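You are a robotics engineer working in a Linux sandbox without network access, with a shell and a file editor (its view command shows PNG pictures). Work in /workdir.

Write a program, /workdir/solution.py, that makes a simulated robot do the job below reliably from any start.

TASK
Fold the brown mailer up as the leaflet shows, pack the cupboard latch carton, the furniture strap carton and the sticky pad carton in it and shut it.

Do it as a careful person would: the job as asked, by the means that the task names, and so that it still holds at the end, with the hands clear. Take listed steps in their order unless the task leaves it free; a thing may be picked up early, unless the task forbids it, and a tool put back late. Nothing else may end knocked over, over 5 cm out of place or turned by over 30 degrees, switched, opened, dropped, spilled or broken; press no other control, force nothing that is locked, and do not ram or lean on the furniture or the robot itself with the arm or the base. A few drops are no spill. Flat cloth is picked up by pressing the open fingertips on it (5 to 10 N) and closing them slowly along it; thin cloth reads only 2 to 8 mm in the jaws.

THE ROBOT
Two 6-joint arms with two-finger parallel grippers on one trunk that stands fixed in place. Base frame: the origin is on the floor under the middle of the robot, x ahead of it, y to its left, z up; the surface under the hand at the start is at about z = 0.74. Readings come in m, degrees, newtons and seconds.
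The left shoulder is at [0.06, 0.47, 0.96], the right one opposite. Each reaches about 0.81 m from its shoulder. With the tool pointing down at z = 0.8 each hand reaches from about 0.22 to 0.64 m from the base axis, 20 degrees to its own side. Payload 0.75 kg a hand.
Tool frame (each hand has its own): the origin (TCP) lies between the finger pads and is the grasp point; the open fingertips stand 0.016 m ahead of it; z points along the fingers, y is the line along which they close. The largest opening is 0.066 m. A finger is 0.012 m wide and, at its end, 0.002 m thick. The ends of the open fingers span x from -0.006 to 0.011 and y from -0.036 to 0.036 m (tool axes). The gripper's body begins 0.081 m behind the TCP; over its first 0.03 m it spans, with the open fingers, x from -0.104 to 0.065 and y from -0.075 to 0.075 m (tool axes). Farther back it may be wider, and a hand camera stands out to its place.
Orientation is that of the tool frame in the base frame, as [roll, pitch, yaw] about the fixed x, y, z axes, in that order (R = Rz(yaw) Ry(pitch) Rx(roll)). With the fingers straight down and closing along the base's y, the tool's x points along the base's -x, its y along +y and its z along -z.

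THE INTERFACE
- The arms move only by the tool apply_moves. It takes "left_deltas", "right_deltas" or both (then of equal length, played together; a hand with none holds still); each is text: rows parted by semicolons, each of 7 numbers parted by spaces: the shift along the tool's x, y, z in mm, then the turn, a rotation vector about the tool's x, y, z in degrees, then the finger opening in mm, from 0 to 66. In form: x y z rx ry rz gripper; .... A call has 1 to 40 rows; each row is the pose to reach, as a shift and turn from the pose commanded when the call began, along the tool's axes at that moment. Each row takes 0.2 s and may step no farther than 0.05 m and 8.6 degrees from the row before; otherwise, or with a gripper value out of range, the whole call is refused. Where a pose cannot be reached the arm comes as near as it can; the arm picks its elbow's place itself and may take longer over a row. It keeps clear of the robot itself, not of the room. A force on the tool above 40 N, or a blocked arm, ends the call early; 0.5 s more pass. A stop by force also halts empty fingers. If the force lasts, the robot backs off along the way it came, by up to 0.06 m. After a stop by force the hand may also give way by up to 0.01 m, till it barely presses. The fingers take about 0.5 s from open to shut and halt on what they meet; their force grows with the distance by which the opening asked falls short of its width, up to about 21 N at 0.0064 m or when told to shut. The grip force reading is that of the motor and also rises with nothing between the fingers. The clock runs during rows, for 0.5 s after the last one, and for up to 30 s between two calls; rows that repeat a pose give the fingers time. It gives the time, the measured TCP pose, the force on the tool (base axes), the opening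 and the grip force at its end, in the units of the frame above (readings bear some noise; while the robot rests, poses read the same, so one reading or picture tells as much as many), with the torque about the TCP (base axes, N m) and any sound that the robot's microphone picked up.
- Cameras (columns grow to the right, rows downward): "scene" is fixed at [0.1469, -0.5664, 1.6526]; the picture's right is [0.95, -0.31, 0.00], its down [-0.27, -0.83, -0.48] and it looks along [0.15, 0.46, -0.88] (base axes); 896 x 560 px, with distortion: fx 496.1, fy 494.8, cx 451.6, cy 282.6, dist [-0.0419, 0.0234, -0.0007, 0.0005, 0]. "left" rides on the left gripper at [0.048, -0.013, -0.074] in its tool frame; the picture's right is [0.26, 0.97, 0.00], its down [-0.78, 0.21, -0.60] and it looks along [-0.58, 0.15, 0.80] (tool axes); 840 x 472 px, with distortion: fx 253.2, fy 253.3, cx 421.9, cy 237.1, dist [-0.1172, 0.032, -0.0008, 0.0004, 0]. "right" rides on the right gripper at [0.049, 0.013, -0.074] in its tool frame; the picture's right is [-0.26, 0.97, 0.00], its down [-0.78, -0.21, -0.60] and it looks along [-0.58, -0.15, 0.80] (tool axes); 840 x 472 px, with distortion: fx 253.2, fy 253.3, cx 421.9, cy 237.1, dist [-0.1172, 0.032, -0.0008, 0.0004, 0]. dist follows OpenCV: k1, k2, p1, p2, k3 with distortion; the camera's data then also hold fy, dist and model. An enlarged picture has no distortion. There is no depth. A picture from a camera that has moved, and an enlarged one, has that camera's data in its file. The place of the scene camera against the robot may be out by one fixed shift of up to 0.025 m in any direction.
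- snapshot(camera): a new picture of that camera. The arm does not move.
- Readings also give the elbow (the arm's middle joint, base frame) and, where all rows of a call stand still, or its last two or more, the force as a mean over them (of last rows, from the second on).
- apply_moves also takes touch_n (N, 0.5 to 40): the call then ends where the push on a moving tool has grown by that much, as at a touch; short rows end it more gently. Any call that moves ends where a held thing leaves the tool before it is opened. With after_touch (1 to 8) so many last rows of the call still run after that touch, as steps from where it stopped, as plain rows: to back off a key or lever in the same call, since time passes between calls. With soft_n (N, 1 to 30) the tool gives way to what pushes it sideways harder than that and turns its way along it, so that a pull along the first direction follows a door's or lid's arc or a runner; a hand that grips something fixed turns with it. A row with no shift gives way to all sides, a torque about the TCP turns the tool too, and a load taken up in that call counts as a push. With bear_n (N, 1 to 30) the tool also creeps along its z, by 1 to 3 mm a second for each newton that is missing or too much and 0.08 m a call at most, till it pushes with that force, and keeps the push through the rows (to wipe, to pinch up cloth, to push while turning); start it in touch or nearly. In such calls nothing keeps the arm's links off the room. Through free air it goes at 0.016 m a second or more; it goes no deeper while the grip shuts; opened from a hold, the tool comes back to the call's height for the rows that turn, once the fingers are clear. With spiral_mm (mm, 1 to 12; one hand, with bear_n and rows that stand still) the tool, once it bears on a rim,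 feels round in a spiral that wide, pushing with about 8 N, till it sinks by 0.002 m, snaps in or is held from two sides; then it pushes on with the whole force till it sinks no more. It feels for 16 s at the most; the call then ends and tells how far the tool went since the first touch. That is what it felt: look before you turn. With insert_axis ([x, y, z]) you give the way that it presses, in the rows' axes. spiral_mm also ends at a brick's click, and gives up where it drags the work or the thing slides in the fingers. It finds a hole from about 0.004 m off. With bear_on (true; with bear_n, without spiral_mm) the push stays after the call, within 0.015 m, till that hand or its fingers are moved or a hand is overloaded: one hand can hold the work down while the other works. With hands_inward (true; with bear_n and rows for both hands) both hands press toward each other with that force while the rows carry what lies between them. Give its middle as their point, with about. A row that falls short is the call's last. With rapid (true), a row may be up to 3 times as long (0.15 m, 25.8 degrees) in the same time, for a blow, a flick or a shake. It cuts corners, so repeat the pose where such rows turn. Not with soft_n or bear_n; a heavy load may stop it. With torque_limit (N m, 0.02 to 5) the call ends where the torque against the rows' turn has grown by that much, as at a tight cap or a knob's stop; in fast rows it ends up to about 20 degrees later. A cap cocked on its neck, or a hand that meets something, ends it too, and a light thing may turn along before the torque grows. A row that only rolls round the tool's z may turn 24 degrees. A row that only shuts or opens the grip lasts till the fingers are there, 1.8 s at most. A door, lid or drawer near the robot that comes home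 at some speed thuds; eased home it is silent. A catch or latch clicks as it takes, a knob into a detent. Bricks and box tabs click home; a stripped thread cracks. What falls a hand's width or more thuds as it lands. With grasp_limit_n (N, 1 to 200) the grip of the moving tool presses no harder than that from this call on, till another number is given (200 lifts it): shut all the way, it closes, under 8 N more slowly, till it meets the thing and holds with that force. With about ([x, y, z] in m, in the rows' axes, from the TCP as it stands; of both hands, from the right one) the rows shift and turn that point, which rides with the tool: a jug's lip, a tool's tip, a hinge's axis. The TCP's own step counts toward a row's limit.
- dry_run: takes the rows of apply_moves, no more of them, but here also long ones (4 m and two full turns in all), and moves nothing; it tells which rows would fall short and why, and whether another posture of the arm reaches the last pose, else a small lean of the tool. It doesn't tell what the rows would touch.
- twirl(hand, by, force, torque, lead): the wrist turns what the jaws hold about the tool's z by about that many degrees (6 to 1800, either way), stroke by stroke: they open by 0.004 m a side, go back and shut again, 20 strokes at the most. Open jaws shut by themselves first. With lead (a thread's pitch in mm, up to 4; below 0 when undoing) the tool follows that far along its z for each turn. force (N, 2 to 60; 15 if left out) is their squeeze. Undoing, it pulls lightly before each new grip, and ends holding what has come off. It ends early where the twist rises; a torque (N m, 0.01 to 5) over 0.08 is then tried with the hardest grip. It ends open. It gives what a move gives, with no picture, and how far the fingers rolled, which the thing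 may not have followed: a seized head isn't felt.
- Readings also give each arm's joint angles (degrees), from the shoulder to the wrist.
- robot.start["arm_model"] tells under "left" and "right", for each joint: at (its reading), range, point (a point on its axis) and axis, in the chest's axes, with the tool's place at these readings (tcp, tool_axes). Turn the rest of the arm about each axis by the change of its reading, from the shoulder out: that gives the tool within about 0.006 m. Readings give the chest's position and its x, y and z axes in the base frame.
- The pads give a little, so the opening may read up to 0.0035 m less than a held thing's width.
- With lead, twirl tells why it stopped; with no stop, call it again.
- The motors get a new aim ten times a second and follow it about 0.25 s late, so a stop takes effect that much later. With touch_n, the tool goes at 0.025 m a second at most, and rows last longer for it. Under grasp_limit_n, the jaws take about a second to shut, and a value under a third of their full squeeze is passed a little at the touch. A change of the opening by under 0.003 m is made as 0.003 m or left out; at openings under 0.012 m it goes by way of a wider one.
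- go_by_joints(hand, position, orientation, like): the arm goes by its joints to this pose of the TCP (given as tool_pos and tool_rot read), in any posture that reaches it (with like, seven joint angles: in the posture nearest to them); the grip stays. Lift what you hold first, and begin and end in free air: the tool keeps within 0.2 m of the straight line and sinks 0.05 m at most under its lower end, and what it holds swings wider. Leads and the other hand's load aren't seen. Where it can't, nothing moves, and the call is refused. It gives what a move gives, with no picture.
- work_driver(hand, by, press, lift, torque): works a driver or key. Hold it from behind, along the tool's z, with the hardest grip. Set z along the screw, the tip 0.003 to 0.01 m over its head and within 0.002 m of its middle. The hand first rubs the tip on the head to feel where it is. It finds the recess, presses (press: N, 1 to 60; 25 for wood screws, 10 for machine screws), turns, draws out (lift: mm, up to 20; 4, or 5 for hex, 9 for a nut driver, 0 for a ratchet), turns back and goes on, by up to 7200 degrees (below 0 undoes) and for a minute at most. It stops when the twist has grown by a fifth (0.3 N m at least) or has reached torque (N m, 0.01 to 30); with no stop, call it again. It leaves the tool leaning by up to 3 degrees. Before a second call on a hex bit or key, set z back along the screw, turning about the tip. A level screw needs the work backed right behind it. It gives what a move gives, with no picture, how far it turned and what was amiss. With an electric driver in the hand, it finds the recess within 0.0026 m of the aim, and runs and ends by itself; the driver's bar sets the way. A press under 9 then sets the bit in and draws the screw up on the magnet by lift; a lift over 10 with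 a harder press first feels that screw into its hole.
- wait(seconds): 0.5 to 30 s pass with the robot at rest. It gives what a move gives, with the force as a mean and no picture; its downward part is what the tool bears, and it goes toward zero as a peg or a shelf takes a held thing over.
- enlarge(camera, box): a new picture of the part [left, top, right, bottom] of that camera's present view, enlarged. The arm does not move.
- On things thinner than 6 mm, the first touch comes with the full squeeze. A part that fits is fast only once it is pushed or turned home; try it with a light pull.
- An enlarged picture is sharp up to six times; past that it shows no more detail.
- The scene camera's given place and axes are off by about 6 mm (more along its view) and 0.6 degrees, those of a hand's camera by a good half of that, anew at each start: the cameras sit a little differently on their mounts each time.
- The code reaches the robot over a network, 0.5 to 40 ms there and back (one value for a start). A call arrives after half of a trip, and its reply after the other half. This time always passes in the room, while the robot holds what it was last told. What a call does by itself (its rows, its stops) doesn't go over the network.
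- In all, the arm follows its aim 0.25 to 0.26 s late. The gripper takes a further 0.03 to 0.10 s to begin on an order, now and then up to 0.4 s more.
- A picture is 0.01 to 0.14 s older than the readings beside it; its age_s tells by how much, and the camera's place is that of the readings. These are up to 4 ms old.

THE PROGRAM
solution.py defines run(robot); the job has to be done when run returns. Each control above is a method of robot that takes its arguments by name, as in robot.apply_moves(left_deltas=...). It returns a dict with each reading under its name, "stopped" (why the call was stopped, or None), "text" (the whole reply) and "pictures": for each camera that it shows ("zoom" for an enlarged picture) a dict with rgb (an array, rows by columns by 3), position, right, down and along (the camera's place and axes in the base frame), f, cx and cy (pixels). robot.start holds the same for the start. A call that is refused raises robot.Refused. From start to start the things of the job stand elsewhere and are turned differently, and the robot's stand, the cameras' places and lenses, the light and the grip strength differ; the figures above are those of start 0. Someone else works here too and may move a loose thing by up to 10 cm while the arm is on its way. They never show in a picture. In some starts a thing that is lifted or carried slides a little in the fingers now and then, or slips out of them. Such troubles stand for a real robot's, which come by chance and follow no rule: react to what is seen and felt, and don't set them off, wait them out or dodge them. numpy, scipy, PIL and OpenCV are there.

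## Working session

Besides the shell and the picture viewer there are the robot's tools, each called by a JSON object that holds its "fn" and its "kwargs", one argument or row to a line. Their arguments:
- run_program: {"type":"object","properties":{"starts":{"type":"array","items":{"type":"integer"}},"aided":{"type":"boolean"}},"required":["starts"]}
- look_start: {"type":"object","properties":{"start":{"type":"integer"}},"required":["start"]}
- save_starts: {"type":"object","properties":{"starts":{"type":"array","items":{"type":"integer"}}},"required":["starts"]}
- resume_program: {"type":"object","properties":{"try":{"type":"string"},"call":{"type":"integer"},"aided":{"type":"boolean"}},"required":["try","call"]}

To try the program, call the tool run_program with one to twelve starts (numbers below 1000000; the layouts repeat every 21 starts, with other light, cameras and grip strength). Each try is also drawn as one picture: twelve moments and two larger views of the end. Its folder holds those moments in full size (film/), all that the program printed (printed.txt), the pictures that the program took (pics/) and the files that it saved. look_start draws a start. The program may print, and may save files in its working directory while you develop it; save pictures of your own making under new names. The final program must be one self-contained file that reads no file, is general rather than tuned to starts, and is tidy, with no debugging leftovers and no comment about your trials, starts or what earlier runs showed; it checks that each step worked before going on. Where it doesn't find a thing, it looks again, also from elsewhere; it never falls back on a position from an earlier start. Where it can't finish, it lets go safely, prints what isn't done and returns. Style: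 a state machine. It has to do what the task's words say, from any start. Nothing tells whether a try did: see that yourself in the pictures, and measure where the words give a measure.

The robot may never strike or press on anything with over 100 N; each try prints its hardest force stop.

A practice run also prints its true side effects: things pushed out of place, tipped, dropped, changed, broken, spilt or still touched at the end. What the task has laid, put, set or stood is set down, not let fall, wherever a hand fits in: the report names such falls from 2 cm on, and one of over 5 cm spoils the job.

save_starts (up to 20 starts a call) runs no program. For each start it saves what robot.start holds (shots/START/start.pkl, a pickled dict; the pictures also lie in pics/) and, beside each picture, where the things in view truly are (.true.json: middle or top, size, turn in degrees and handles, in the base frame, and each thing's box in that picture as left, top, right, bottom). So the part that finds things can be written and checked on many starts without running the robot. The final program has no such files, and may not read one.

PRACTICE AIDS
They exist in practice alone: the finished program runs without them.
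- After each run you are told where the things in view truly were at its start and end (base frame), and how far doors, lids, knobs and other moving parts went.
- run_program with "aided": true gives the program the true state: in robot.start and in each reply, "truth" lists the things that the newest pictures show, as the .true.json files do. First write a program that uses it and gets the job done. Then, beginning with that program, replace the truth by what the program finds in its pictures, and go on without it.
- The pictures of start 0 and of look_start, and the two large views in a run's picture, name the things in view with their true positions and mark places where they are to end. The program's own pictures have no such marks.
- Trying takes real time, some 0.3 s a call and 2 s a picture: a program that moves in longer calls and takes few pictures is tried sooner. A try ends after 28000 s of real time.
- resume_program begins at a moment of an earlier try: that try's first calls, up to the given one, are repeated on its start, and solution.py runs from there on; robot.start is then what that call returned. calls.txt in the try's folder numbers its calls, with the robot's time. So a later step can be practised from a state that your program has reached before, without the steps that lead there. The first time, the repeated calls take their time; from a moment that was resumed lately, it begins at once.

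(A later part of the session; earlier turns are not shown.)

View /workdir/v/a.png

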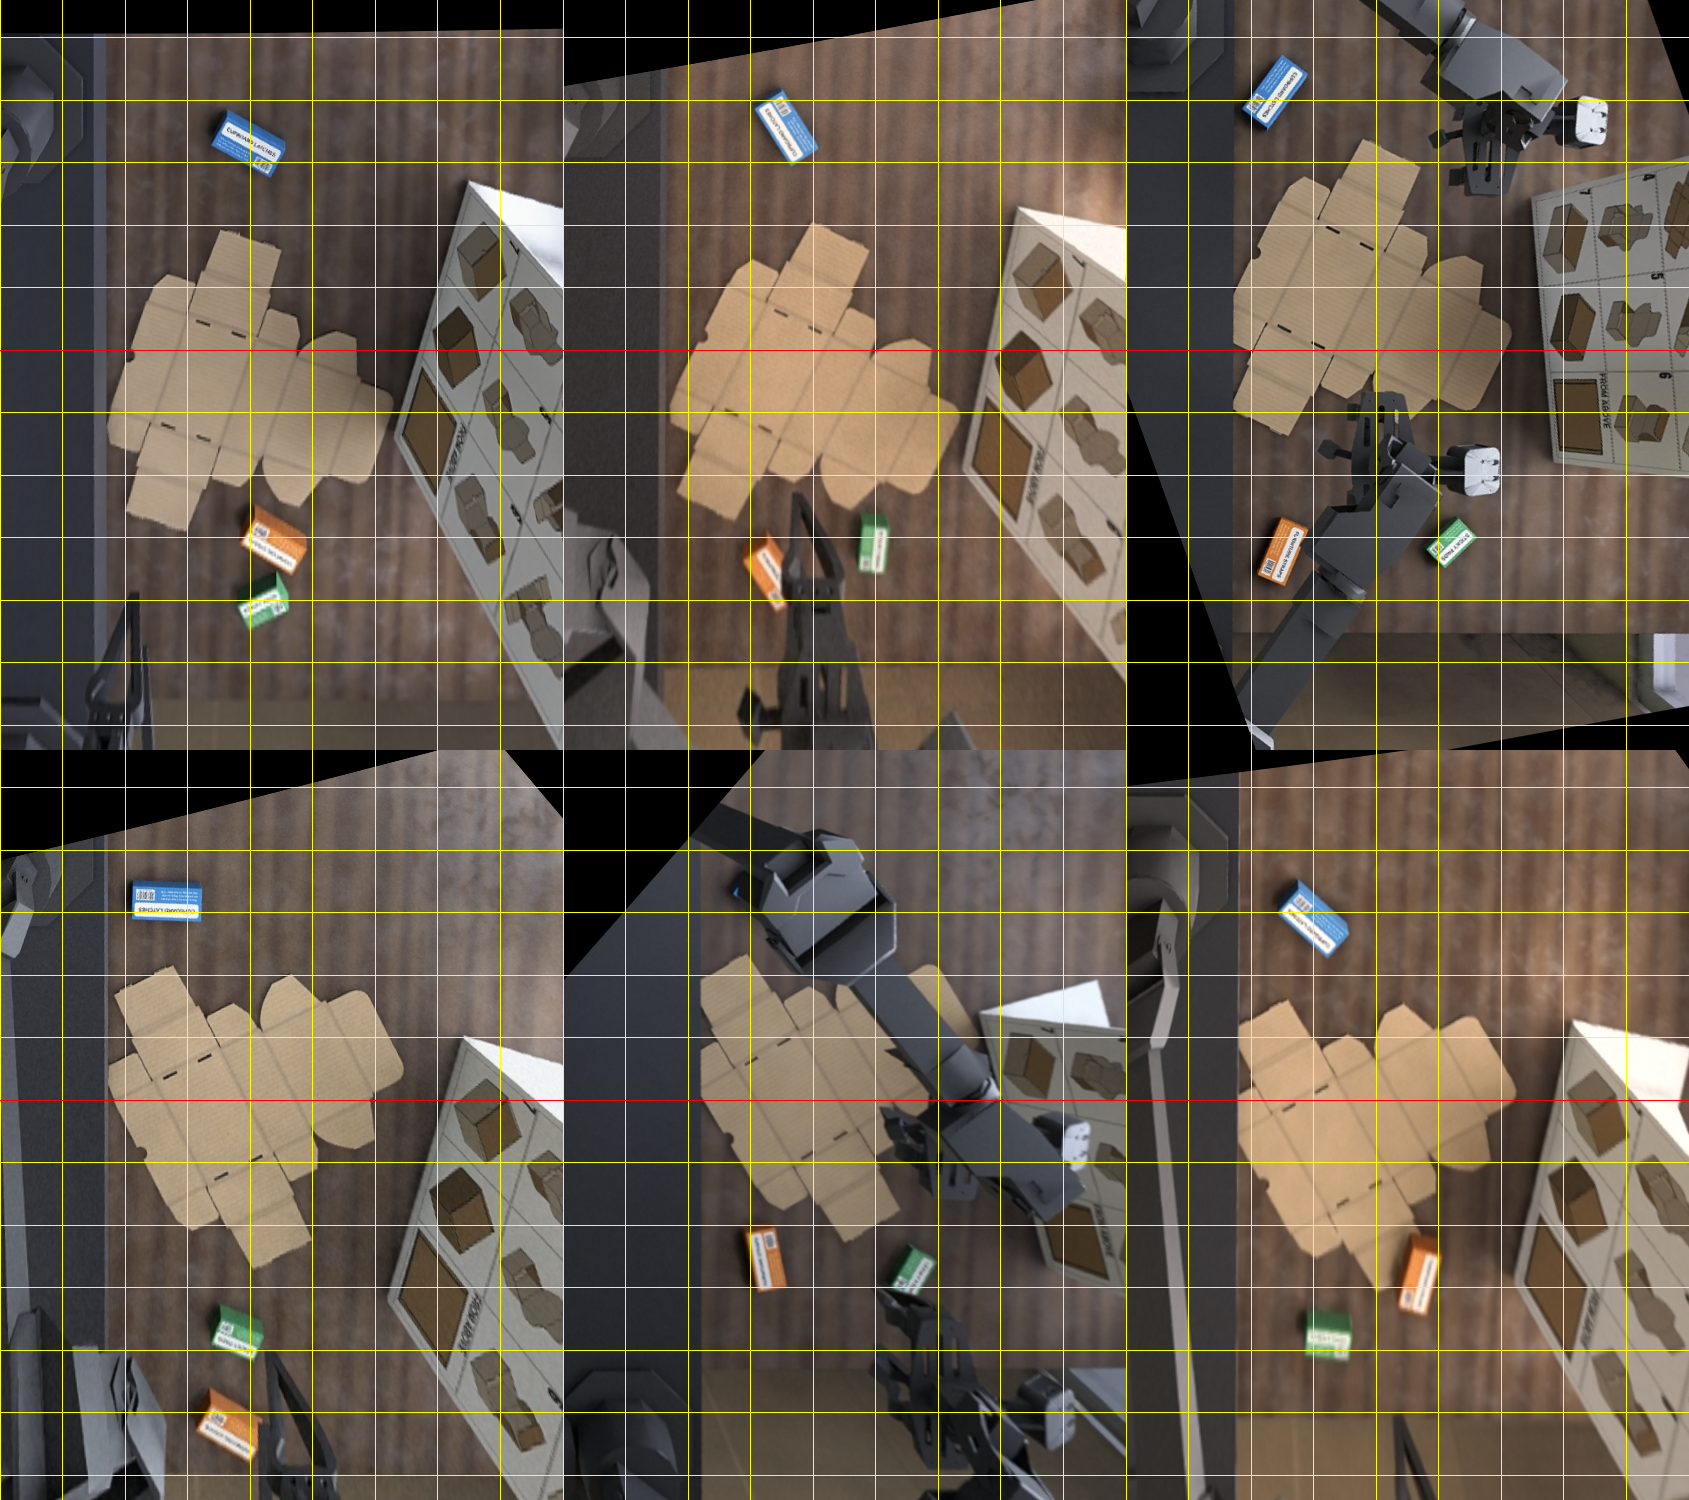

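```bash
cd /workdir/dev; cat > core.py <<'E'
import numpy as np
import cv2
from scipy.ndimage import map_coordinates
from scipy.optimize import least_squares
from scipy.spatial.transform import Rotation

# Lengths are in millimetres and angles in degrees throughout.

# ---------------------------------------------------------------- geometry

X, Y, Z = np.eye(3)
TABLE = 740.0


def vec(*a):
    return np.array(a, float)


def unit(v):
    v = np.asarray(v, float)
    return v / np.linalg.norm(v, axis=-1, keepdims=True)


def cos(a):
    return np.cos(np.radians(a))


def sin(a):
    return np.sin(np.radians(a))


def atan2(y, x):
    return np.degrees(np.arctan2(y, x))


def wrap(a, period=360.0):
    return (a + period / 2) % period - period / 2


def turn(v):
    """Rotation matrix of a rotation vector."""
    return cv2.Rodrigues(np.radians(np.asarray(v, float)))[0]


def turn_vector(R):
    return np.degrees(Rotation.from_matrix(R).as_rotvec())


def rot_x(a):
    c, s = cos(a), sin(a)
    return np.array([[1, 0, 0], [0, c, -s], [0, s, c]])


def rot_y(a):
    c, s = cos(a), sin(a)
    return np.array([[c, 0, s], [0, 1, 0], [-s, 0, c]])


def rot_z(a):
    c, s = cos(a), sin(a)
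    return np.array([[c, -s, 0], [s, c, 0], [0, 0, 1]])


class Pose:
    """A rigid placement; a * b is b given in the frame a."""

    def __init__(self, p=(0, 0, 0), R=None):
        self.p = np.array(p, float)
        self.R = np.eye(3) if R is None else R

    def __mul__(self, other):
        return Pose(self.p + self.R @ other.p, self.R @ other.R)

    def __call__(self, points):
        return np.asarray(points, float) @ self.R.T + self.p

    def inverse(self):
        return Pose(-self.R.T @ self.p, self.R.T)

    def shifted(self, d):
        return Pose(self.p + d, self.R)

    def nudged(self, x):
        """Shifted by x[:3] and turned about its own origin by x[3:]."""
        return Pose(self.p + x[:3], turn(x[3:]) @ self.R)

    def minus(self, other):
        return np.r_[self.p - other.p, turn_vector(self.R @ other.R.T)]


def on_table(x, y, yaw):
    return Pose((x, y, TABLE), rot_z(yaw))


def grip_axes(yaw, lean_x=0.0, lean_y=0.0):
    """Tool axes pointing down with the camera side toward `yaw`; the body leans toward +x and +y by the angles given."""
    return turn((-lean_y, lean_x, 0)) @ rot_z(yaw) @ np.diag([1.0, -1.0, -1.0])


class Trouble(Exception):
    """A step cannot go on as planned."""


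# ---------------------------------------------------------------- arms

SIDE = {"left": 1, "right": -1}
UPPER_ARM, FOREARM, HAND = vec(59.55, 0, 300), 300.0, 199.8
FLANGE = np.array([[0, 0, 1.0], [0, 1, 0], [-1, 0, 0]])
TIP = Pose((2.6, 0, 16))
JOINT_LOW = vec(-170, -100, 14, -168, -100, -170)
JOINT_HIGH = vec(170, 68, 175, 168, 122, 170)
FRICTION = vec(0.15, 0.62, 0.40, 0.2, 0.28, 0.25)
STIFFNESS = vec(2.2, 2.6, 2.6, 0.35, 0.7, 0.35) * 1000
CALIBRATION_SPREAD = np.r_[1, 1, 1.5, 3, 3, 4, [1.0] * 3, [0.4] * 3, [3.0] * 3, [0.5] * 3]
WORK_MIDDLE = vec(330, 0, TABLE)


def forward(side, q):
    """Pose of the TCP, and a point on each joint's axis with its direction."""
    shoulder = vec(60, 470 * side, 960)
    waist = rot_z(-side * q[0])
    upper = waist @ rot_y(q[1])
    lower = upper @ rot_y(q[2] - 90)
    elbow = shoulder + upper @ UPPER_ARM
    wrist = elbow + lower[:, 0] * FOREARM
    rolled = lower @ rot_x(-side * q[3])
    hand = rolled @ rot_y(q[4]) @ rot_x(-side * q[5])
    points = np.array([shoulder, shoulder, elbow, wrist, wrist, wrist])
    axes = np.array([-side * Z, waist[:, 1], waist[:, 1], -side * lower[:, 0], rolled[:, 1], -side * hand[:, 0]])
    return Pose(wrist + hand[:, 0] * HAND, hand @ FLANGE), points, axes


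def backward(side, pose, near):
    """Joint angles nearest to `near` that give the TCP's pose, or None."""
    w = pose.p - pose.R[:, 2] * HAND - vec(60, 470 * side, 960)
    reach, span, upper = np.hypot(w[0], w[1]), np.linalg.norm(w), np.linalg.norm(UPPER_ARM)
    if span >= upper + FOREARM:
        return None
    waist = atan2(w[1], w[0])
    rise = atan2(w[2], reach) + np.degrees(np.arccos((upper ** 2 + span ** 2 - FOREARM ** 2) / (2 * upper * span)))
    shoulder = atan2(UPPER_ARM[2], UPPER_ARM[0]) - rise
    pitch = atan2(upper * sin(rise) - w[2], reach - upper * cos(rise))
    M = (rot_z(waist) @ rot_y(pitch)).T @ pose.R @ FLANGE.T
    bend = np.degrees(np.arccos(np.clip(M[0, 0], -1, 1)))
    roll, spin = -side * atan2(M[1, 0], -M[2, 0]), -side * atan2(M[0, 1], M[0, 2])
    arm = [-side * waist, shoulder, pitch + 90 - shoulder]
    options = [vec(*arm, near[3] + wrap(roll + flip - near[3]), sign * bend, near[5] + wrap(spin + flip - near[5]))
               for flip, sign in ((0, 1), (180, -1))]
    return min(options, key=lambda q: np.abs(q - near).sum())


class Arm:
    """One arm: its readings, its calibration and the aim last sent to it. Poses are those of the fingertips' middle."""

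    def __init__(self, name, reply):
        self.name, self.side = name, SIDE[name]
        self.calibration = np.zeros(18)
        self.eye = Pose((48.6, -12.9 * self.side, -74.1), unit(np.array(
            [[0.2559 * self.side, 0.9667, 0], [-0.7758, 0.2053 * self.side, -0.5966], [-0.5768, 0.1527 * self.side, 0.8025]])).T)
        self.read(reply)
        self.opening = self.width
        self.rest_at(self.joints)

    def read(self, reply):
        angles = np.delete(np.array(reply[self.name + "_joint angles"], float), 2)
        tcp = Pose(np.array(reply[self.name + "_tool_pos"]) * 1000,
                   Rotation.from_euler("xyz", reply[self.name + "_tool_rot"], degrees=True).as_matrix())
        pose, points, axes = forward(self.side, angles)
        J = np.vstack([np.radians(np.cross(axes, pose.p - points)).T / 0.06, axes.T / 0.04])
        error = tcp.minus(pose) / np.repeat([0.06, 0.04], 3)
        self.joints = angles + np.linalg.solve(J.T @ J + np.eye(6) / 0.04 ** 2, J.T @ error)
        self.width = reply[self.name + "_gripper_width"] * 1000
        self.force = np.array(reply[self.name + "_wrist_force"], float)

    def rest_at(self, q):
        self.aim, self.wanted, self.drag = q.copy(), q.copy(), np.zeros(6)

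    def frames(self, calibration=None):
        c = self.calibration if calibration is None else calibration
        stand = Pose(WORK_MIDDLE + c[12:15], turn(c[15:18])) * Pose(-WORK_MIDDLE)
        return stand, c[:6], Pose(c[6:9], turn(c[9:12])) * TIP

    def pose_at(self, q, calibration=None):
        stand, offsets, tool = self.frames(calibration)
        return stand * forward(self.side, q + offsets)[0] * tool

    def joints_for(self, pose, near):
        stand, offsets, tool = self.frames()
        q = backward(self.side, stand.inverse() * pose * tool.inverse(), near + offsets)
        return None if q is None else q - offsets

    @property
    def pose(self):
        return self.pose_at(self.joints)

    @property
    def goal(self):
        return self.pose_at(self.wanted)

    def camera_pose(self):
        return self.pose * TIP.inverse() * self.eye

    def yielding(self, q, push):
        """How far the joints' aim has to lie beyond q for the fingertips to push with the given force."""
        pose, points, axes = forward(self.side, q)
        return np.cross(axes, (pose * TIP).p - points) @ push / STIFFNESS


class Way:
    """A waypoint; what is left out stays as it was. `push` is a force to exert there, `dwell` a number of rows to stay."""

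    def __init__(self, pose=None, opening=None, push=None, step=None, dwell=0):
        self.pose, self.opening, self.push, self.step, self.dwell = pose, opening, push, step, dwell


class Motion:
    """Turns waypoints into rows, leading each joint's aim by its friction."""

    def __init__(self, robot):
        self.robot = robot
        self.arms = {name: Arm(name, robot.start) for name in SIDE}
        self.push = {name: np.zeros(3) for name in SIDE}
        self.reply = robot.start

    def take(self, reply):
        self.reply = reply
        for arm in self.arms.values():
            arm.read(reply)

    def plan(self, arm, ways, step):
        """Rows (joints, opening, push) along the waypoints; raises Trouble where the arm cannot follow."""
        pose, q, opening, push, rows = arm.goal, arm.wanted, arm.opening, self.push[arm.name], []
        for way in ways:
            way = Way(way) if isinstance(way, Pose) else way
            target = way.pose or pose
            end_push = push if way.push is None else np.asarray(way.push, float)
            opening = opening if way.opening is None else way.opening
            d = target.minus(pose)
            pace = way.step or step
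            count = int(np.ceil(max(np.linalg.norm(d[:3]) / pace, np.linalg.norm(d[3:]) / min(6.5, pace),
                                    np.linalg.norm(end_push - push) / 3, 1) - 1e-3))
            for i in range(1, count + 1):
                after = arm.joints_for(pose.nudged(d * i / count), q)
                if after is None or (after < JOINT_LOW).any() or (after > JOINT_HIGH).any() or np.abs(after - q).max() > 40:
                    raise Trouble(f"the {arm.name} arm cannot reach {np.round(target.p)}")
                q = after
                rows.append((q, opening, push + (end_push - push) * i / count))
            rows += [rows[-1]] * way.dwell
            pose, push = target, end_push
        return rows

    def send(self, aims, **options):
        """aims: for each arm a list of (joint aim, opening)."""
        for first in range(0, max(map(len, aims.values())), 40):
            text = {}
            for arm, rows in aims.items():
                origin = forward(arm.side, arm.aim)[0].inverse()
                steps = [(origin * forward(arm.side, q)[0], opening) for q, opening in rows[first:first + 40]]
                text[arm.name + "_deltas"] = "; ".join(
                    " ".join(f"{x:.3f}" for x in (*s.p, *turn_vector(s.R), np.clip(opening, 0, 66))) for s, opening in steps)
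            self.take(self.robot.apply_moves(**text, **options))
            for arm, rows in aims.items():
                arm.aim, arm.opening = rows[first:first + 40][-1]
            if self.reply["stopped"] or "short" in self.reply["text"]:
                for arm in aims:
                    arm.rest_at(arm.joints)
                    self.push[arm.name] = np.zeros(3)
                raise Trouble(f"a move ended early: {self.reply['stopped'] or self.reply['text']}")

    def move(self, paths, step=25.0, **options):
        """Plays the waypoints of one arm or of both together."""
        plans = {arm: self.plan(arm, ways, step) for arm, ways in paths.items()}
        length = max(map(len, plans.values()))
        aims = {}
        for arm, rows in plans.items():
            aims[arm] = []
            for q, opening, push in rows + [rows[-1]] * (length - len(rows)):
                arm.drag = np.clip(arm.drag + (q - arm.wanted) / 0.08, -1, 1)
                arm.wanted, self.push[arm.name] = q, push
                aims[arm].append((q + FRICTION * arm.drag + arm.yielding(q, push), opening))
        self.send(aims, **options)

    def settle(self, arm, within=0.7, tries=4):
        """Brings a free arm to its goal by correcting the aim of each joint that is off."""
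        for _ in range(tries):
            if np.linalg.norm(arm.pose.p - arm.goal.p) < within:
                return
            error = arm.wanted - arm.joints
            off = np.abs(error) > vec(0.03, 0.03, 0.04, 0.1, 0.08, 0.3)
            reverses = off & (error * arm.drag <= 0)
            aim = np.where(reverses, arm.wanted + 0.8 * FRICTION * np.sign(error), arm.aim + off * error)
            arm.drag = np.where(off, np.sign(error), arm.drag)
            self.send({arm: [(aim, arm.opening)]})

    def swing(self, arm, pose, near=None):
        """Goes to a pose in free air by the joints, which also makes the arm's aim known exactly."""
        q = arm.joints_for(pose, arm.wanted if near is None else near)
        if q is None:
            raise Trouble(f"the {arm.name} arm cannot reach {np.round(pose.p)}")
        tcp = forward(arm.side, q)[0]
        before = arm.joints
        self.take(self.robot.go_by_joints(
            hand=arm.name, position=(tcp.p / 1000).tolist(),
            orientation=Rotation.from_matrix(tcp.R).as_euler("xyz", degrees=True).tolist(), like=np.insert(q, 2, 0).tolist()))
        arm.rest_at(q)
        self.push[arm.name] = np.zeros(3)
E
cat > devtools.py <<'E'


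# ---- development helpers
import pickle, time, os
np.set_printoptions(precision=2, suppress=True, linewidth=170)
LOG = []


def rep(m, arm, tag=''):
    print(tag, arm.name, 't%.1f' % m.reply['t'], 'tip', np.round(arm.pose.p, 1), 'err', np.round(arm.pose.minus(arm.goal), 1), 'F', arm.force, 'w%.1f' % arm.width, 'aim-q', np.round(arm.aim - arm.joints, 2))
E
cat > e1.py <<'E'
def run(robot):
    m=Motion(robot); L,R=m.arms['left'],m.arms['right']
    rng=np.random.default_rng(2)
    m.swing(R,Pose((300,-400,960),grip_axes(180))); rep(m,R); print(m.reply['text'])
    m.swing(L,Pose((330,100,860),grip_axes(120))); rep(m,L)
    for k in range(10):
        P=Pose((rng.uniform(280,400),rng.uniform(0,150),rng.uniform(780,850)),grip_axes(rng.uniform(60,180),rng.uniform(-15,15),rng.uniform(0,20)))
        try: m.move({L:[P]},step=20)
        except Trouble as e: print(e); continue
        rep(m,L,'move')
        for i in range(3):
            m.settle(L,0.4,1); rep(m,L,'   s')
    m.move({L:[Way(Pose((330,300,760),grip_axes(120)),0)]}); m.settle(L)
    for z in range(750,712,-4):
        m.move({L:[Way(Pose((400,250,z),grip_axes(120)),0,dwell=2)]}); rep(m,L,z); print(m.reply.get('left_mean force'))
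    m.move({L:[Way(Pose((400,250,800),grip_axes(120)),0)]})
    r=robot.dry_run(left_deltas='-600 0 0 0 0 0 0'); print(r['text'])
    r=robot.apply_moves(left_deltas=';'.join('%d 0 0 0 0 0 0'%(-40*i) for i in range(1,12))); print(r['stopped'],r['text'])
E
cat core.py devtools.py e1.py > ../solution.py
```

```text
(no output)
```

{"fn": "run_program", "kwargs": {
  "starts": [18]
}}

```text
start 18: the program crashed; ended at 55 s after 52 calls; force stops 1, the hardest at 41 N; side effects: none; picture: runs/007_start18/film.png
truly, at the start (base frame, m): brown mailer middle [0.294, 0.024, 0.741], turned -80.0 degrees; cupboard latch carton middle [0.302, 0.382, 0.748], turned -118.0 degrees; brown mailer inside top [0.298, 0.025, 0.743], turned -80.0 degrees; furniture strap carton middle [0.252, -0.408, 0.748], turned -127.0 degrees; sticky pad carton middle [0.496, -0.275, 0.748], turned -67.0 degrees; brown mailer right inner wall middle [0.328, -0.176, 0.741], turned to 0.0 degrees (shut 90.0, open 0.0); brown mailer right wall top middle [0.321, -0.139, 0.741], turned to 0.0 degrees (shut 90.0, open 0.0); brown mailer back wall middle [0.384, 0.039, 0.741], turned to -0.0 degrees (shut 90.0, open 0.0); brown mailer left back ear middle [0.363, 0.153, 0.741], turned to 0.0 degrees (shut 90.0, open 0.0); brown mailer right outer wall middle [0.315, -0.102, 0.741], turned to -0.0 degrees (shut 90.0, open 0.0); brown mailer left outer wall middle [0.273, 0.15, 0.741], turned to -0.0 degrees (shut 90.0, open 0.0); brown mailer right back ear middle [0.401, -0.074, 0.741], turned to 0.0 degrees (shut 90.0, open 0.0); brown mailer lid middle [0.472, 0.054, 0.741], turned to -0.0 degrees (shut 90.0, open 0.0); brown mailer left wall top middle [0.266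, 0.188, 0.741], turned to 0.0 degrees (shut 90.0, open 0.0); brown mailer left lid wing middle [0.454, 0.16, 0.741], turned to 0.0 degrees (shut 90.0, open 0.0); brown mailer front wall middle [0.204, 0.009, 0.741], turned to 0.0 degrees (shut 90.0, open 0.0)
truly, at the end (base frame, m): brown mailer middle [0.294, 0.024, 0.741], turned -80.0 degrees; cupboard latch carton middle [0.302, 0.382, 0.748], turned -118.0 degrees; brown mailer inside top [0.298, 0.025, 0.743], turned -80.0 degrees; furniture strap carton middle [0.252, -0.408, 0.748], turned -127.0 degrees; sticky pad carton middle [0.496, -0.275, 0.748], turned -67.0 degrees; brown mailer left back ear middle [0.363, 0.153, 0.741], turned to 0.0 degrees (shut 90.0, open 0.0); brown mailer left lid wing middle [0.454, 0.16, 0.741], turned to 0.0 degrees (shut 90.0, open 0.0); brown mailer left inner wall middle [0.26, 0.225, 0.741], turned to 0.0 degrees (shut 90.0, open 0.0); brown mailer left wall top middle [0.266, 0.188, 0.741], turned to 0.0 degrees (shut 90.0, open 0.0); brown mailer left outer wall middle [0.273, 0.15, 0.741], turned to -0.0 degrees (shut 90.0, open 0.0); brown mailer lid middle [0.472, 0.054, 0.741], turned to -0.0 degrees (shut 90.0, open 0.0); brown mailer back wall middle [0.384, 0.039, 0.741], turned to -0.0 degrees (shut 90.0, open 0.0); brown mailer tuck flap middle [0.556, 0.068, 0.741], turned to -0.0 degrees (shut 90.0, open 0.0); brown mailer left front ear middle [0.186, 0.123, 0.741], turned to -0.0 degrees (shut 90.0, open 0.0); brown mailer front wall middle [0.204, 0.009, 0.741], turned to 0.0 degrees (shut 90.0, open 0.0); brown mailer right lid wing middle [0.489, -0.052, 0.741], turned to 0.0 degrees (shut 90.0, open 0.0)
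truly, parts that move: brown mailer right inner wall turns from 90 (shut) to 0 (open) degrees: 0 at the start, 0 to 0 on the way, 0 at the end; brown mailer right wall top turns from 90 (shut) to 0 (open) degrees: 0 at the start, 0 to 0 on the way, 0 at the end; brown mailer back wall turns from 90 (shut) to 0 (open) degrees: -0 at the start, -0 to -0 on the way, -0 at the end; brown mailer left back ear turns from 90 (shut) to 0 (open) degrees: 0 at the start, 0 to 0 on the way, 0 at the end; brown mailer right outer wall turns from 90 (shut) to 0 (open) degrees: -0 at the start, -0 to -0 on the way, -0 at the end; brown mailer left outer wall turns from 90 (shut) to 0 (open) degrees: -0 at the start, -0 to -0 on the way, -0 at the end; brown mailer right back ear turns from 90 (shut) to 0 (open) degrees: 0 at the start, 0 to 0 on the way, 0 at the end; brown mailer lid turns from 90 (shut) to 0 (open) degrees: -0 at the start, -0 to -0 on the way, -0 at the end
F [ 0.2 -0.9 -2.1] w66.1 aim-q [-0.2  -1.68 -0.6   0.23 -0.25 -0.02]
   s left t38.5 tip [292.4   8.  826.5] err [ 0.3  2.2 -2.7  0.4  0.3  0.3] F [-0.6  1.6 -3. ] w66.1 aim-q [-0.03 -1.88 -0.77 -0.12  0.13  0.03]
   s left t39.3 tip [292.2   6.6 828.2] err [ 0.1  0.9 -1.   0.5 -0.   0.2] F [ 1.6 -1.1 -2.6] w66.1 aim-q [ 0.07 -2.02 -0.61  0.27 -0.48 -0.28]
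move left t41.4 tip [323.2 149.7 811.9] err [-3.   3.6 -9.6  0.9  1.  -0.3] F [ 4.3 -5.  -2.4] w66.1 aim-q [-0.04 -1.72  0.04 -0.48 -0.13  0.8 ]
   s left t42.2 tip [324.3 149.2 819. ] err [-1.9  3.1 -2.5  0.6  0.2  0.4] F [ 1.   0.  -3.4] w66.1 aim-q [ 0.04 -1.77 -0.8  -0.08  0.18  0.05]
   s left t42.9 tip [326.5 145.5 822.7] err [ 0.3 -0.6  1.2  0.1 -0.1 -0.1] F [-0.3  0.1 -2.9] w66.1 aim-q [-0.22 -1.75 -0.53  0.36 -0.11 -0.34]
   s left t43.6 tip [324.6 147.1 820.5] err [-1.6  1.1 -1.  -0.1  0.4 -0.1] F [ 4.1 -4.1 -2.1] w66.1 aim-q [-0.11 -1.71 -0.01 -0.14 -0.15  0.34]
750 left t50.6 tip [395.1 254.8 742.8] err [-4.9  4.8 -7.2  0.9  1.  -0.1] F [-4.4  2.4  0.6] w0.0 aim-q [ 0.23 -0.17 -0.91  0.09  0.31  0.22]
[-3.41, 2.58, 1.59]
746 left t51.7 tip [395.2 254.3 740.7] err [-4.8  4.3 -5.3  0.9  1.1 -0.1] F [-6.1  4.6 10.9] w0.0 aim-q [ 0.19 -0.02 -0.62  0.08 -0.79  0.15]
[-5.48, 4.85, 9.25]
742 left t52.8 tip [395.3 254.3 740.5] err [-4.7  4.3 -1.5  0.9  1.  -0.1] F [-9.8  6.8 19.7] w0.0 aim-q [ 0.19  0.53 -0.64  0.12 -1.26  0.13]
[-9.12, 6.89, 18.55]
738 left t54.0 tip [395.4 254.3 740.3] err [-4.6  4.3  2.3  1.   1.  -0.1] F [-13.5  10.3  29.4] w0.0 aim-q [ 0.18  1.06 -0.67  0.17 -1.82  0.11]
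[-13.14, 9.82, 28.8]
Traceback (most recent call last):
  File "solution.py", line 331, in run
    m.move({L:[Way(Pose((400,250,z),grip_axes(120)),0,dwell=2)]}); rep(m,L,z); print(m.reply.get('left_mean force'))
    ~~~~~~^^^^^^^^^^^^^^^^^^^^^^^^^^^^^^^^^^^^^^^^^^^^^^^^^^^^^^^
  File "solution.py", line 281, in move
    self.send(aims, **options)
    ~~~~~~~~~^^^^^^^^^^^^^^^^^
  File "solution.py", line 268, in send
    raise Trouble(f"a move ended early: {self.reply['stopped'] or self.reply['text']}")
<run_path>.Trouble: a move ended early: stopped in row 3 (left hand): the force on the tool passed its limit at 41 N (the readings are from after the stop); the commanded pose is now the measured one
```

```bash
cd /workdir/runs/007*/; grep -v "^left_\|^right_\|^chest" printed.txt | cut -c1-200 | sed 's/left t/t/; s/F \[.*\] w//' | head -75
```

```text
 right t1.6 tip [ 299.1 -399.8  956.2] err [-0.9  0.2 -3.8 -0.4  1.1  0. ] 66.1 aim-q [-0.14 -0.96  0.07  0.05 -0.32 -0.13]
t: 1.6
 t3.1 tip [328.1 100.3 858.3] err [-1.9  0.3 -1.7  0.5  0.5  0.2] 66.1 aim-q [-0.11 -0.37  0.27 -0.14 -0.62 -0.22]
move t5.3 tip [308.6  48.5 827.1] err [-2.8  3.8 -9.9  1.1  0.8 -0.1] 66.1 aim-q [-0.03 -0.31 -0.77  0.17 -0.36 -0.1 ]
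   s t6.0 tip [310.3  46.  829.2] err [-1.1  1.2 -7.8  0.7  0.5 -0.1] 66.1 aim-q [-0.03 -1.47 -0.66  0.14 -0.41 -0.14]
   s t6.8 tip [310.4  46.2 831.8] err [-1.   1.4 -5.2  0.4  0.3 -0.1] 66.1 aim-q [-0.02 -1.99  0.14  0.15 -0.22 -0.11]
   s t7.5 tip [310.8  45.5 837.3] err [-0.6  0.8  0.3  0.  -0.1 -0.2] 66.1 aim-q [-0.04 -1.8  -0.58  0.2   0.29 -0.05]
move t10.2 tip [299.8  13.4 788.6] err [ -2.8   5.2 -10.7   1.2   0.5  -0.2] 66.1 aim-q [ 0.11 -0.18 -1.12 -0.06  0.5   0.4 ]
   s t11.0 tip [300.8  10.5 792.1] err [-1.7  2.2 -7.1  0.8  0.5  0.2] 66.1 aim-q [-0.15 -1.31 -1.07  0.12  0.3   0.03]
   s t11.7 tip [301.   10.8 791.7] err [-1.5  2.5 -7.5  0.8  0.6  0.3] 66.1 aim-q [-0.11 -2.14  0.33  0.02 -0.39  0.04]
   s t12.4 tip [302.5   9.8 797.9] err [ 0.   1.6 -1.3  0.3 -0.1  0.4] 66.1 aim-q [ 0.11 -2.11  0.    0.11 -0.26 -0.26]
move t14.0 tip [329.3 105.4 797.7] err [ -2.6   5.  -11.9   1.1   1.1   0.3] 66.1 aim-q [ 0.06 -1.88 -0.05  0.2   0.48 -0.24]
   s t14.9 tip [329.1 103.4 808.5] err [-2.8  3.  -1.1  0.4  0.7 -0.1] 66.1 aim-q [ 0.23 -1.87 -0.67  0.11 -0.07 -0.19]
   s t15.7 tip [330.4 100.6 809.2] err [-1.5  0.2 -0.3  0.1  0.  -0.2] 66.1 aim-q [ 0.09 -1.79 -0.92  0.23 -0.14 -0.19]
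   s t16.4 tip [330.5 100.7 805.2] err [-1.4  0.3 -4.4  0.2  0.4 -0.3] 66.1 aim-q [-0.17 -0.09 -0.91  0.04  0.29  0.15]
move t17.7 tip [322.3  33.  793.5] err [ -4.7   4.9 -10.7   1.2   0.9  -0.3] 66.1 aim-q [ 0.06 -0.2  -1.1  -0.15  0.04 -0.09]
   s t18.5 tip [325.8  29.5 796.9] err [-1.2  1.4 -7.3  0.6  0.3 -0.3] 66.1 aim-q [-0.18 -1.32 -1.07 -0.06  0.14  0.  ]
   s t19.2 tip [326.7  28.2 799.3] err [-0.3  0.2 -4.9  0.4  0.2 -0.5] 66.1 aim-q [-0.24 -2.1  -0.64  0.33 -0.09  0.  ]
   s t19.9 tip [326.2  29.6 802.6] err [-0.8  1.5 -1.6  0.2  0.   0. ] 66.1 aim-q [-0.23 -2.03 -0.13  0.36  0.02 -0.21]
move t21.7 tip [315.4 142.3 804.3] err [-2.8  3.7 -8.7  0.9  0.9  0.2] 66.1 aim-q [ 0.21 -1.62  0.11 -0.48 -0.21  0.33]
   s t22.4 tip [317.5 140.9 810.6] err [-0.7  2.2 -2.4  0.3  0.1 -0.1] 66.1 aim-q [ 0.28 -1.76 -0.65 -0.35 -0.15  0.34]
   s t23.1 tip [317.2 139.  813.7] err [-1.   0.4  0.7  0.  -0.  -0.1] 66.1 aim-q [ 0.15 -1.55 -0.84  0.26  0.17  0.14]
   s t23.9 tip [317.  139.6 808. ] err [-1.2  0.9 -5.   0.7  0.5  0.2] 66.1 aim-q [-0.19 -0.33 -0.56  0.09 -0.11  0.08]
move t25.2 tip [301.9 136.5 819. ] err [-2.3  3.8 -8.6  1.   0.7 -0.2] 66.1 aim-q [-0.1  -0.39 -0.69  0.32  0.3  -0.07]
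   s t26.0 tip [301.3 135.1 819.9] err [-3.   2.4 -7.7  0.8  1.   0. ] 66.1 aim-q [ 0.18 -1.5  -0.84 -0.04  0.14 -0.04]
   s t26.7 tip [304.2 132.5 826. ] err [ 0.  -0.1 -1.6  0.3  0.  -0.4] 66.1 aim-q [ 0.08 -1.85 -0.61  0.08 -0.37 -0.1 ]
   s t27.4 tip [303.3 133.5 827.1] err [-0.9  0.8 -0.5 -0.2  0.  -0. ] 66.1 aim-q [-0.08 -1.67 -0.11 -0.04 -0.03 -0.02]
move t29.6 tip [337.9  92.7 830.4] err [ -4.1   3.7 -10.    1.2   1.    0.1] 66.1 aim-q [-0.25 -0.31 -0.91  0.35  0.22 -0.57]
   s t30.3 tip [340.8  91.1 832.9] err [-1.2  2.1 -7.4  0.6  0.7 -0.6] 66.1 aim-q [-0.16 -1.47 -0.81  0.35  0.03  0.04]
   s t31.1 tip [340.2  91.  834.9] err [-1.8  2.  -5.4  0.6  0.6  0.1] 66.1 aim-q [ 0.16 -2.    0.08  0.3  -0.27  0.11]
   s t31.8 tip [340.3  89.8 838.6] err [-1.6  0.8 -1.7  0.1  0.3  0.3] 66.1 aim-q [ 0.14 -2.03 -0.68  0.16 -0.1   0.03]
move t32.9 tip [373.8  78.4 817.6] err [ -5.7   3.7 -10.9   1.1   1.1   0. ] 66.1 aim-q [-0.04 -0.2  -1.15 -0.3   0.06 -0.44]
   s t33.7 tip [379.   75.2 822.1] err [-0.6  0.5 -6.4  0.6  0.2 -0.3] 66.1 aim-q [-0.21 -1.32 -0.96 -0.08  0.07 -0.08]
   s t34.4 tip [377.   77.8 820.1] err [-2.6  3.1 -8.4  0.9  0.6 -0.3] 66.1 aim-q [-0.27 -2.04 -0.08  0.33  0.07 -0.1 ]
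   s t35.1 tip [377.7  77.2 826. ] err [-1.8  2.5 -2.5  0.3  0.5 -0.1] 66.1 aim-q [-0.17 -2.08 -0.77  0.12 -0.05  0.06]
move t36.9 tip [289.2   8.4 823.2] err [-2.9  2.6 -6.   1.   0.5 -0.3] 66.1 aim-q [-0.03 -1.17  0.27  0.52 -0.65  0.04]
   s t37.6 tip [290.3   6.2 823.5] err [-1.8  0.4 -5.7  0.3  0.5  0.4] 66.1 aim-q [-0.2  -1.68 -0.6   0.23 -0.25 -0.02]
   s t38.5 tip [292.4   8.  826.5] err [ 0.3  2.2 -2.7  0.4  0.3  0.3] 66.1 aim-q [-0.03 -1.88 -0.77 -0.12  0.13  0.03]
   s t39.3 tip [292.2   6.6 828.2] err [ 0.1  0.9 -1.   0.5 -0.   0.2] 66.1 aim-q [ 0.07 -2.02 -0.61  0.27 -0.48 -0.28]
move t41.4 tip [323.2 149.7 811.9] err [-3.   3.6 -9.6  0.9  1.  -0.3] 66.1 aim-q [-0.04 -1.72  0.04 -0.48 -0.13  0.8 ]
   s t42.2 tip [324.3 149.2 819. ] err [-1.9  3.1 -2.5  0.6  0.2  0.4] 66.1 aim-q [ 0.04 -1.77 -0.8  -0.08  0.18  0.05]
   s t42.9 tip [326.5 145.5 822.7] err [ 0.3 -0.6  1.2  0.1 -0.1 -0.1] 66.1 aim-q [-0.22 -1.75 -0.53  0.36 -0.11 -0.34]
   s t43.6 tip [324.6 147.1 820.5] err [-1.6  1.1 -1.  -0.1  0.4 -0.1] 66.1 aim-q [-0.11 -1.71 -0.01 -0.14 -0.15  0.34]
750 t50.6 tip [395.1 254.8 742.8] err [-4.9  4.8 -7.2  0.9  1.  -0.1] 0.0 aim-q [ 0.23 -0.17 -0.91  0.09  0.31  0.22]
[-3.41, 2.58, 1.59]
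746 t51.7 tip [395.2 254.3 740.7] err [-4.8  4.3 -5.3  0.9  1.1 -0.1] 0.0 aim-q [ 0.19 -0.02 -0.62  0.08 -0.79  0.15]
[-5.48, 4.85, 9.25]
742 t52.8 tip [395.3 254.3 740.5] err [-4.7  4.3 -1.5  0.9  1.  -0.1] 0.0 aim-q [ 0.19  0.53 -0.64  0.12 -1.26  0.13]
[-9.12, 6.89, 18.55]
738 t54.0 tip [395.4 254.3 740.3] err [-4.6  4.3  2.3  1.   1.  -0.1] 0.0 aim-q [ 0.18  1.06 -0.67  0.17 -1.82  0.11]
[-13.14, 9.82, 28.8]
Traceback (most recent call last):
  File "solution.py", line 331, in run
    m.move({L:[Way(Pose((400,250,z),grip_axes(120)),0,dwell=2)]}); rep(m,L,z); print(m.reply.get('left_mean force'))
    ~~~~~~^^^^^^^^^^^^^^^^^^^^^^^^^^^^^^^^^^^^^^^^^^^^^^^^^^^^^^^
  File "solution.py", line 281, in move
    self.send(aims, **options)
    ~~~~~~~~~^^^^^^^^^^^^^^^^^
  File "solution.py", line 268, in send
    raise Trouble(f"a move ended early: {self.reply['stopped'] or self.reply['text']}")
<run_path>.Trouble: a move ended early: stopped in row 3 (left hand): the force on the tool passed its limit at 41 N (the readings are from after the stop); the commanded pose is now the measured one
```

```bash
cd /workdir/dev; python3 - <<'E'
s=open('core.py').read()
s=s.replace("""        before = arm.joints
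""","").replace("""        arm.rest_at(q)
        self.push[arm.name] = np.zeros(3)
""","""        arm.rest_at(arm.joints)
        self.push[arm.name] = np.zeros(3)
""")
open('core.py','w').write(s)
E
cat > e1.py <<'E'
def run(robot):
    m=Motion(robot); L,R=m.arms['left'],m.arms['right']
    rng=np.random.default_rng(2); D=[]
    m.swing(R,Pose((300,-400,960),grip_axes(180)))
    for A,s in ((L,1),(R,-1)):
        m.swing(A,Pose((330,100*s,860),grip_axes(120*s)))
        for k in range(45):
            if k%3==0: P=Pose((rng.uniform(260,480),s*rng.uniform(-30,300),rng.uniform(790,900)),grip_axes(s*rng.uniform(60,180),rng.uniform(-20,20),s*rng.uniform(0,20))); st=20
            else: P=A.goal.shifted(rng.normal(size=3)*8); st=rng.choice([2,4,8])
            try: m.move({A:[P]},step=st)
            except Trouble as e: print(e); continue
            D.append((A.name,A.aim.copy(),A.joints.copy(),A.drag.copy(),st))
        m.swing(A,Pose((300,400*s,960),grip_axes(180)))
    pickle.dump(D,open('log.pkl','wb'))
E
cat core.py devtools.py e1.py > ../solution.py
```

```text
(no output)
```

{"fn": "run_program", "kwargs": {
  "starts": [18,8]
}}

```text
start 18: the program ran to its end; ended at 166 s after 93 calls; force stops 0; side effects: none; picture: runs/008_start18/film.png
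truly, at the start (base frame, m): brown mailer middle [0.294, 0.024, 0.741], turned -80.0 degrees; cupboard latch carton middle [0.302, 0.382, 0.748], turned -118.0 degrees; brown mailer inside top [0.298, 0.025, 0.743], turned -80.0 degrees; furniture strap carton middle [0.252, -0.408, 0.748], turned -127.0 degrees; sticky pad carton middle [0.496, -0.275, 0.748], turned -67.0 degrees; brown mailer right inner wall middle [0.328, -0.176, 0.741], turned to 0.0 degrees (shut 90.0, open 0.0); brown mailer right wall top middle [0.321, -0.139, 0.741], turned to 0.0 degrees (shut 90.0, open 0.0); brown mailer back wall middle [0.384, 0.039, 0.741], turned to -0.0 degrees (shut 90.0, open 0.0); brown mailer left back ear middle [0.363, 0.153, 0.741], turned to 0.0 degrees (shut 90.0, open 0.0); brown mailer right outer wall middle [0.315, -0.102, 0.741], turned to -0.0 degrees (shut 90.0, open 0.0); brown mailer left outer wall middle [0.273, 0.15, 0.741], turned to -0.0 degrees (shut 90.0, open 0.0); brown mailer right back ear middle [0.401, -0.074, 0.741], turned to 0.0 degrees (shut 90.0, open 0.0); brown mailer lid middle [0.472, 0.054, 0.741], turned to -0.0 degrees (shut 90.0, open 0.0); brown mailer left wall top middle [0.266, 0.188, 0.741], turned to 0.0 degrees (shut 90.0, open 0.0); brown mailer left lid wing middle [0.454, 0.16, 0.741], turned to 0.0 degrees (shut 90.0, open 0.0); brown mailer front wall middle [0.204, 0.009, 0.741], turned to 0.0 degrees (shut 90.0, open 0.0)
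truly, at the end (base frame, m): brown mailer middle [0.294, 0.024, 0.741], turned -80.0 degrees; cupboard latch carton middle [0.302, 0.382, 0.748], turned -118.0 degrees; brown mailer inside top [0.298, 0.025, 0.743], turned -80.0 degrees; furniture strap carton middle [0.252, -0.408, 0.748], turned -127.0 degrees; sticky pad carton middle [0.496, -0.275, 0.748], turned -67.0 degrees; brown mailer left inner wall middle [0.26, 0.225, 0.741], turned to 0.0 degrees (shut 90.0, open 0.0); brown mailer left wall top middle [0.266, 0.188, 0.741], turned to 0.0 degrees (shut 90.0, open 0.0); brown mailer right inner wall middle [0.328, -0.176, 0.741], turned to 0.0 degrees (shut 90.0, open 0.0); brown mailer left outer wall middle [0.273, 0.15, 0.741], turned to -0.0 degrees (shut 90.0, open 0.0); brown mailer left back ear middle [0.363, 0.153, 0.741], turned to 0.0 degrees (shut 90.0, open 0.0); brown mailer right wall top middle [0.321, -0.139, 0.741], turned to 0.0 degrees (shut 90.0, open 0.0); brown mailer left lid wing middle [0.454, 0.16, 0.741], turned to 0.0 degrees (shut 90.0, open 0.0); brown mailer right outer wall middle [0.315, -0.102, 0.741], turned to -0.0 degrees (shut 90.0, open 0.0); brown mailer left front ear middle [0.186, 0.123, 0.741], turned to -0.0 degrees (shut 90.0, open 0.0); brown mailer right front ear middle [0.225, -0.104, 0.741], turned to -0.0 degrees (shut 90.0, open 0.0); brown mailer right back ear middle [0.401, -0.074, 0.741], turned to 0.0 degrees (shut 90.0, open 0.0)
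truly, parts that move: brown mailer right inner wall turns from 90 (shut) to 0 (open) degrees: 0 at the start, 0 to 0 on the way, 0 at the end; brown mailer right wall top turns from 90 (shut) to 0 (open) degrees: 0 at the start, 0 to 0 on the way, 0 at the end; brown mailer back wall turns from 90 (shut) to 0 (open) degrees: -0 at the start, -0 to -0 on the way, -0 at the end; brown mailer left back ear turns from 90 (shut) to 0 (open) degrees: 0 at the start, 0 to 0 on the way, 0 at the end; brown mailer right outer wall turns from 90 (shut) to 0 (open) degrees: -0 at the start, -0 to -0 on the way, -0 at the end; brown mailer left outer wall turns from 90 (shut) to 0 (open) degrees: -0 at the start, -0 to -0 on the way, -0 at the end; brown mailer right back ear turns from 90 (shut) to 0 (open) degrees: 0 at the start, 0 to 0 on the way, 0 at the end; brown mailer lid turns from 90 (shut) to 0 (open) degrees: -0 at the start, -0 to -0 on the way, -0 at the end
the left arm cannot reach [382. -16. 823.]
the left arm cannot reach [472. -10. 813.]

start 8: the program ran to its end; ended at 165 s after 93 calls; force stops 0; side effects: none; picture: runs/008_start8/film.png
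truly, at the start (base frame, m): brown mailer middle [0.311, 0.05, 0.741], turned -85.0 degrees; cupboard latch carton middle [0.454, 0.399, 0.748], turned -115.0 degrees; brown mailer inside top [0.315, 0.051, 0.743], turned -85.0 degrees; furniture strap carton middle [0.259, -0.317, 0.748], turned 28.0 degrees; sticky pad carton middle [0.483, -0.25, 0.748], turned -148.0 degrees; brown mailer right inner wall middle [0.328, -0.152, 0.741], turned to 0.0 degrees (shut 90.0, open 0.0); brown mailer right wall top middle [0.325, -0.115, 0.741], turned to 0.0 degrees (shut 90.0, open 0.0); brown mailer right outer wall middle [0.322, -0.077, 0.741], turned to -0.0 degrees (shut 90.0, open 0.0); brown mailer left outer wall middle [0.301, 0.178, 0.741], turned to -0.0 degrees (shut 90.0, open 0.0); brown mailer right back ear middle [0.41, -0.057, 0.741], turned to 0.0 degrees (shut 90.0, open 0.0); brown mailer left back ear middle [0.391, 0.172, 0.741], turned to 0.0 degrees (shut 90.0, open 0.0); brown mailer left wall top middle [0.298, 0.216, 0.741], turned to 0.0 degrees (shut 90.0, open 0.0); brown mailer right front ear middle [0.231, -0.072, 0.741], turned to -0.0 degrees (shut 90.0, open 0.0); brown mailer left front ear middle [0.212, 0.158, 0.741], turned to -0.0 degrees (shut 90.0, open 0.0); brown mailer back wall middle [0.402, 0.058, 0.741], turned to -0.0 degrees (shut 90.0, open 0.0); brown mailer left inner wall middle [0.295, 0.253, 0.741], turned to 0.0 degrees (shut 90.0, open 0.0)
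truly, at the end (base frame, m): brown mailer middle [0.311, 0.05, 0.741], turned -85.0 degrees; cupboard latch carton middle [0.454, 0.399, 0.748], turned -115.0 degrees; brown mailer inside top [0.315, 0.051, 0.743], turned -85.0 degrees; furniture strap carton middle [0.259, -0.317, 0.748], turned 28.0 degrees; sticky pad carton middle [0.483, -0.25, 0.748], turned -148.0 degrees; brown mailer left inner wall middle [0.295, 0.253, 0.741], turned to 0.0 degrees (shut 90.0, open 0.0); brown mailer left wall top middle [0.298, 0.216, 0.741], turned to 0.0 degrees (shut 90.0, open 0.0); brown mailer left outer wall middle [0.301, 0.178, 0.741], turned to -0.0 degrees (shut 90.0, open 0.0); brown mailer left back ear middle [0.391, 0.172, 0.741], turned to 0.0 degrees (shut 90.0, open 0.0); brown mailer right inner wall middle [0.328, -0.152, 0.741], turned to 0.0 degrees (shut 90.0, open 0.0); brown mailer left front ear middle [0.212, 0.158, 0.741], turned to -0.0 degrees (shut 90.0, open 0.0); brown mailer left lid wing middle [0.482, 0.172, 0.741], turned to 0.0 degrees (shut 90.0, open 0.0); brown mailer right wall top middle [0.325, -0.115, 0.741], turned to 0.0 degrees (shut 90.0, open 0.0); brown mailer right outer wall middle [0.322, -0.077, 0.741], turned to -0.0 degrees (shut 90.0, open 0.0); brown mailer right front ear middle [0.231, -0.072, 0.741], turned to -0.0 degrees (shut 90.0, open 0.0); brown mailer back wall middle [0.402, 0.058, 0.741], turned to -0.0 degrees (shut 90.0, open 0.0)
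truly, parts that move: brown mailer right inner wall turns from 90 (shut) to 0 (open) degrees: 0 at the start, 0 to 0 on the way, 0 at the end; brown mailer right wall top turns from 90 (shut) to 0 (open) degrees: 0 at the start, 0 to 0 on the way, 0 at the end; brown mailer right outer wall turns from 90 (shut) to 0 (open) degrees: -0 at the start, -0 to -0 on the way, -0 at the end; brown mailer left outer wall turns from 90 (shut) to 0 (open) degrees: -0 at the start, -0 to -0 on the way, -0 at the end; brown mailer right back ear turns from 90 (shut) to 0 (open) degrees: 0 at the start, 0 to 0 on the way, 0 at the end; brown mailer left back ear turns from 90 (shut) to 0 (open) degrees: 0 at the start, 0 to 0 on the way, 0 at the end; brown mailer left wall top turns from 90 (shut) to 0 (open) degrees: 0 at the start, 0 to 0 on the way, 0 at the end; brown mailer right front ear turns from 90 (shut) to 0 (open) degrees: -0 at the start, -0 to -0 on the way, -0 at the end
the left arm cannot reach [382. -16. 823.]
the left arm cannot reach [472. -10. 813.]
```

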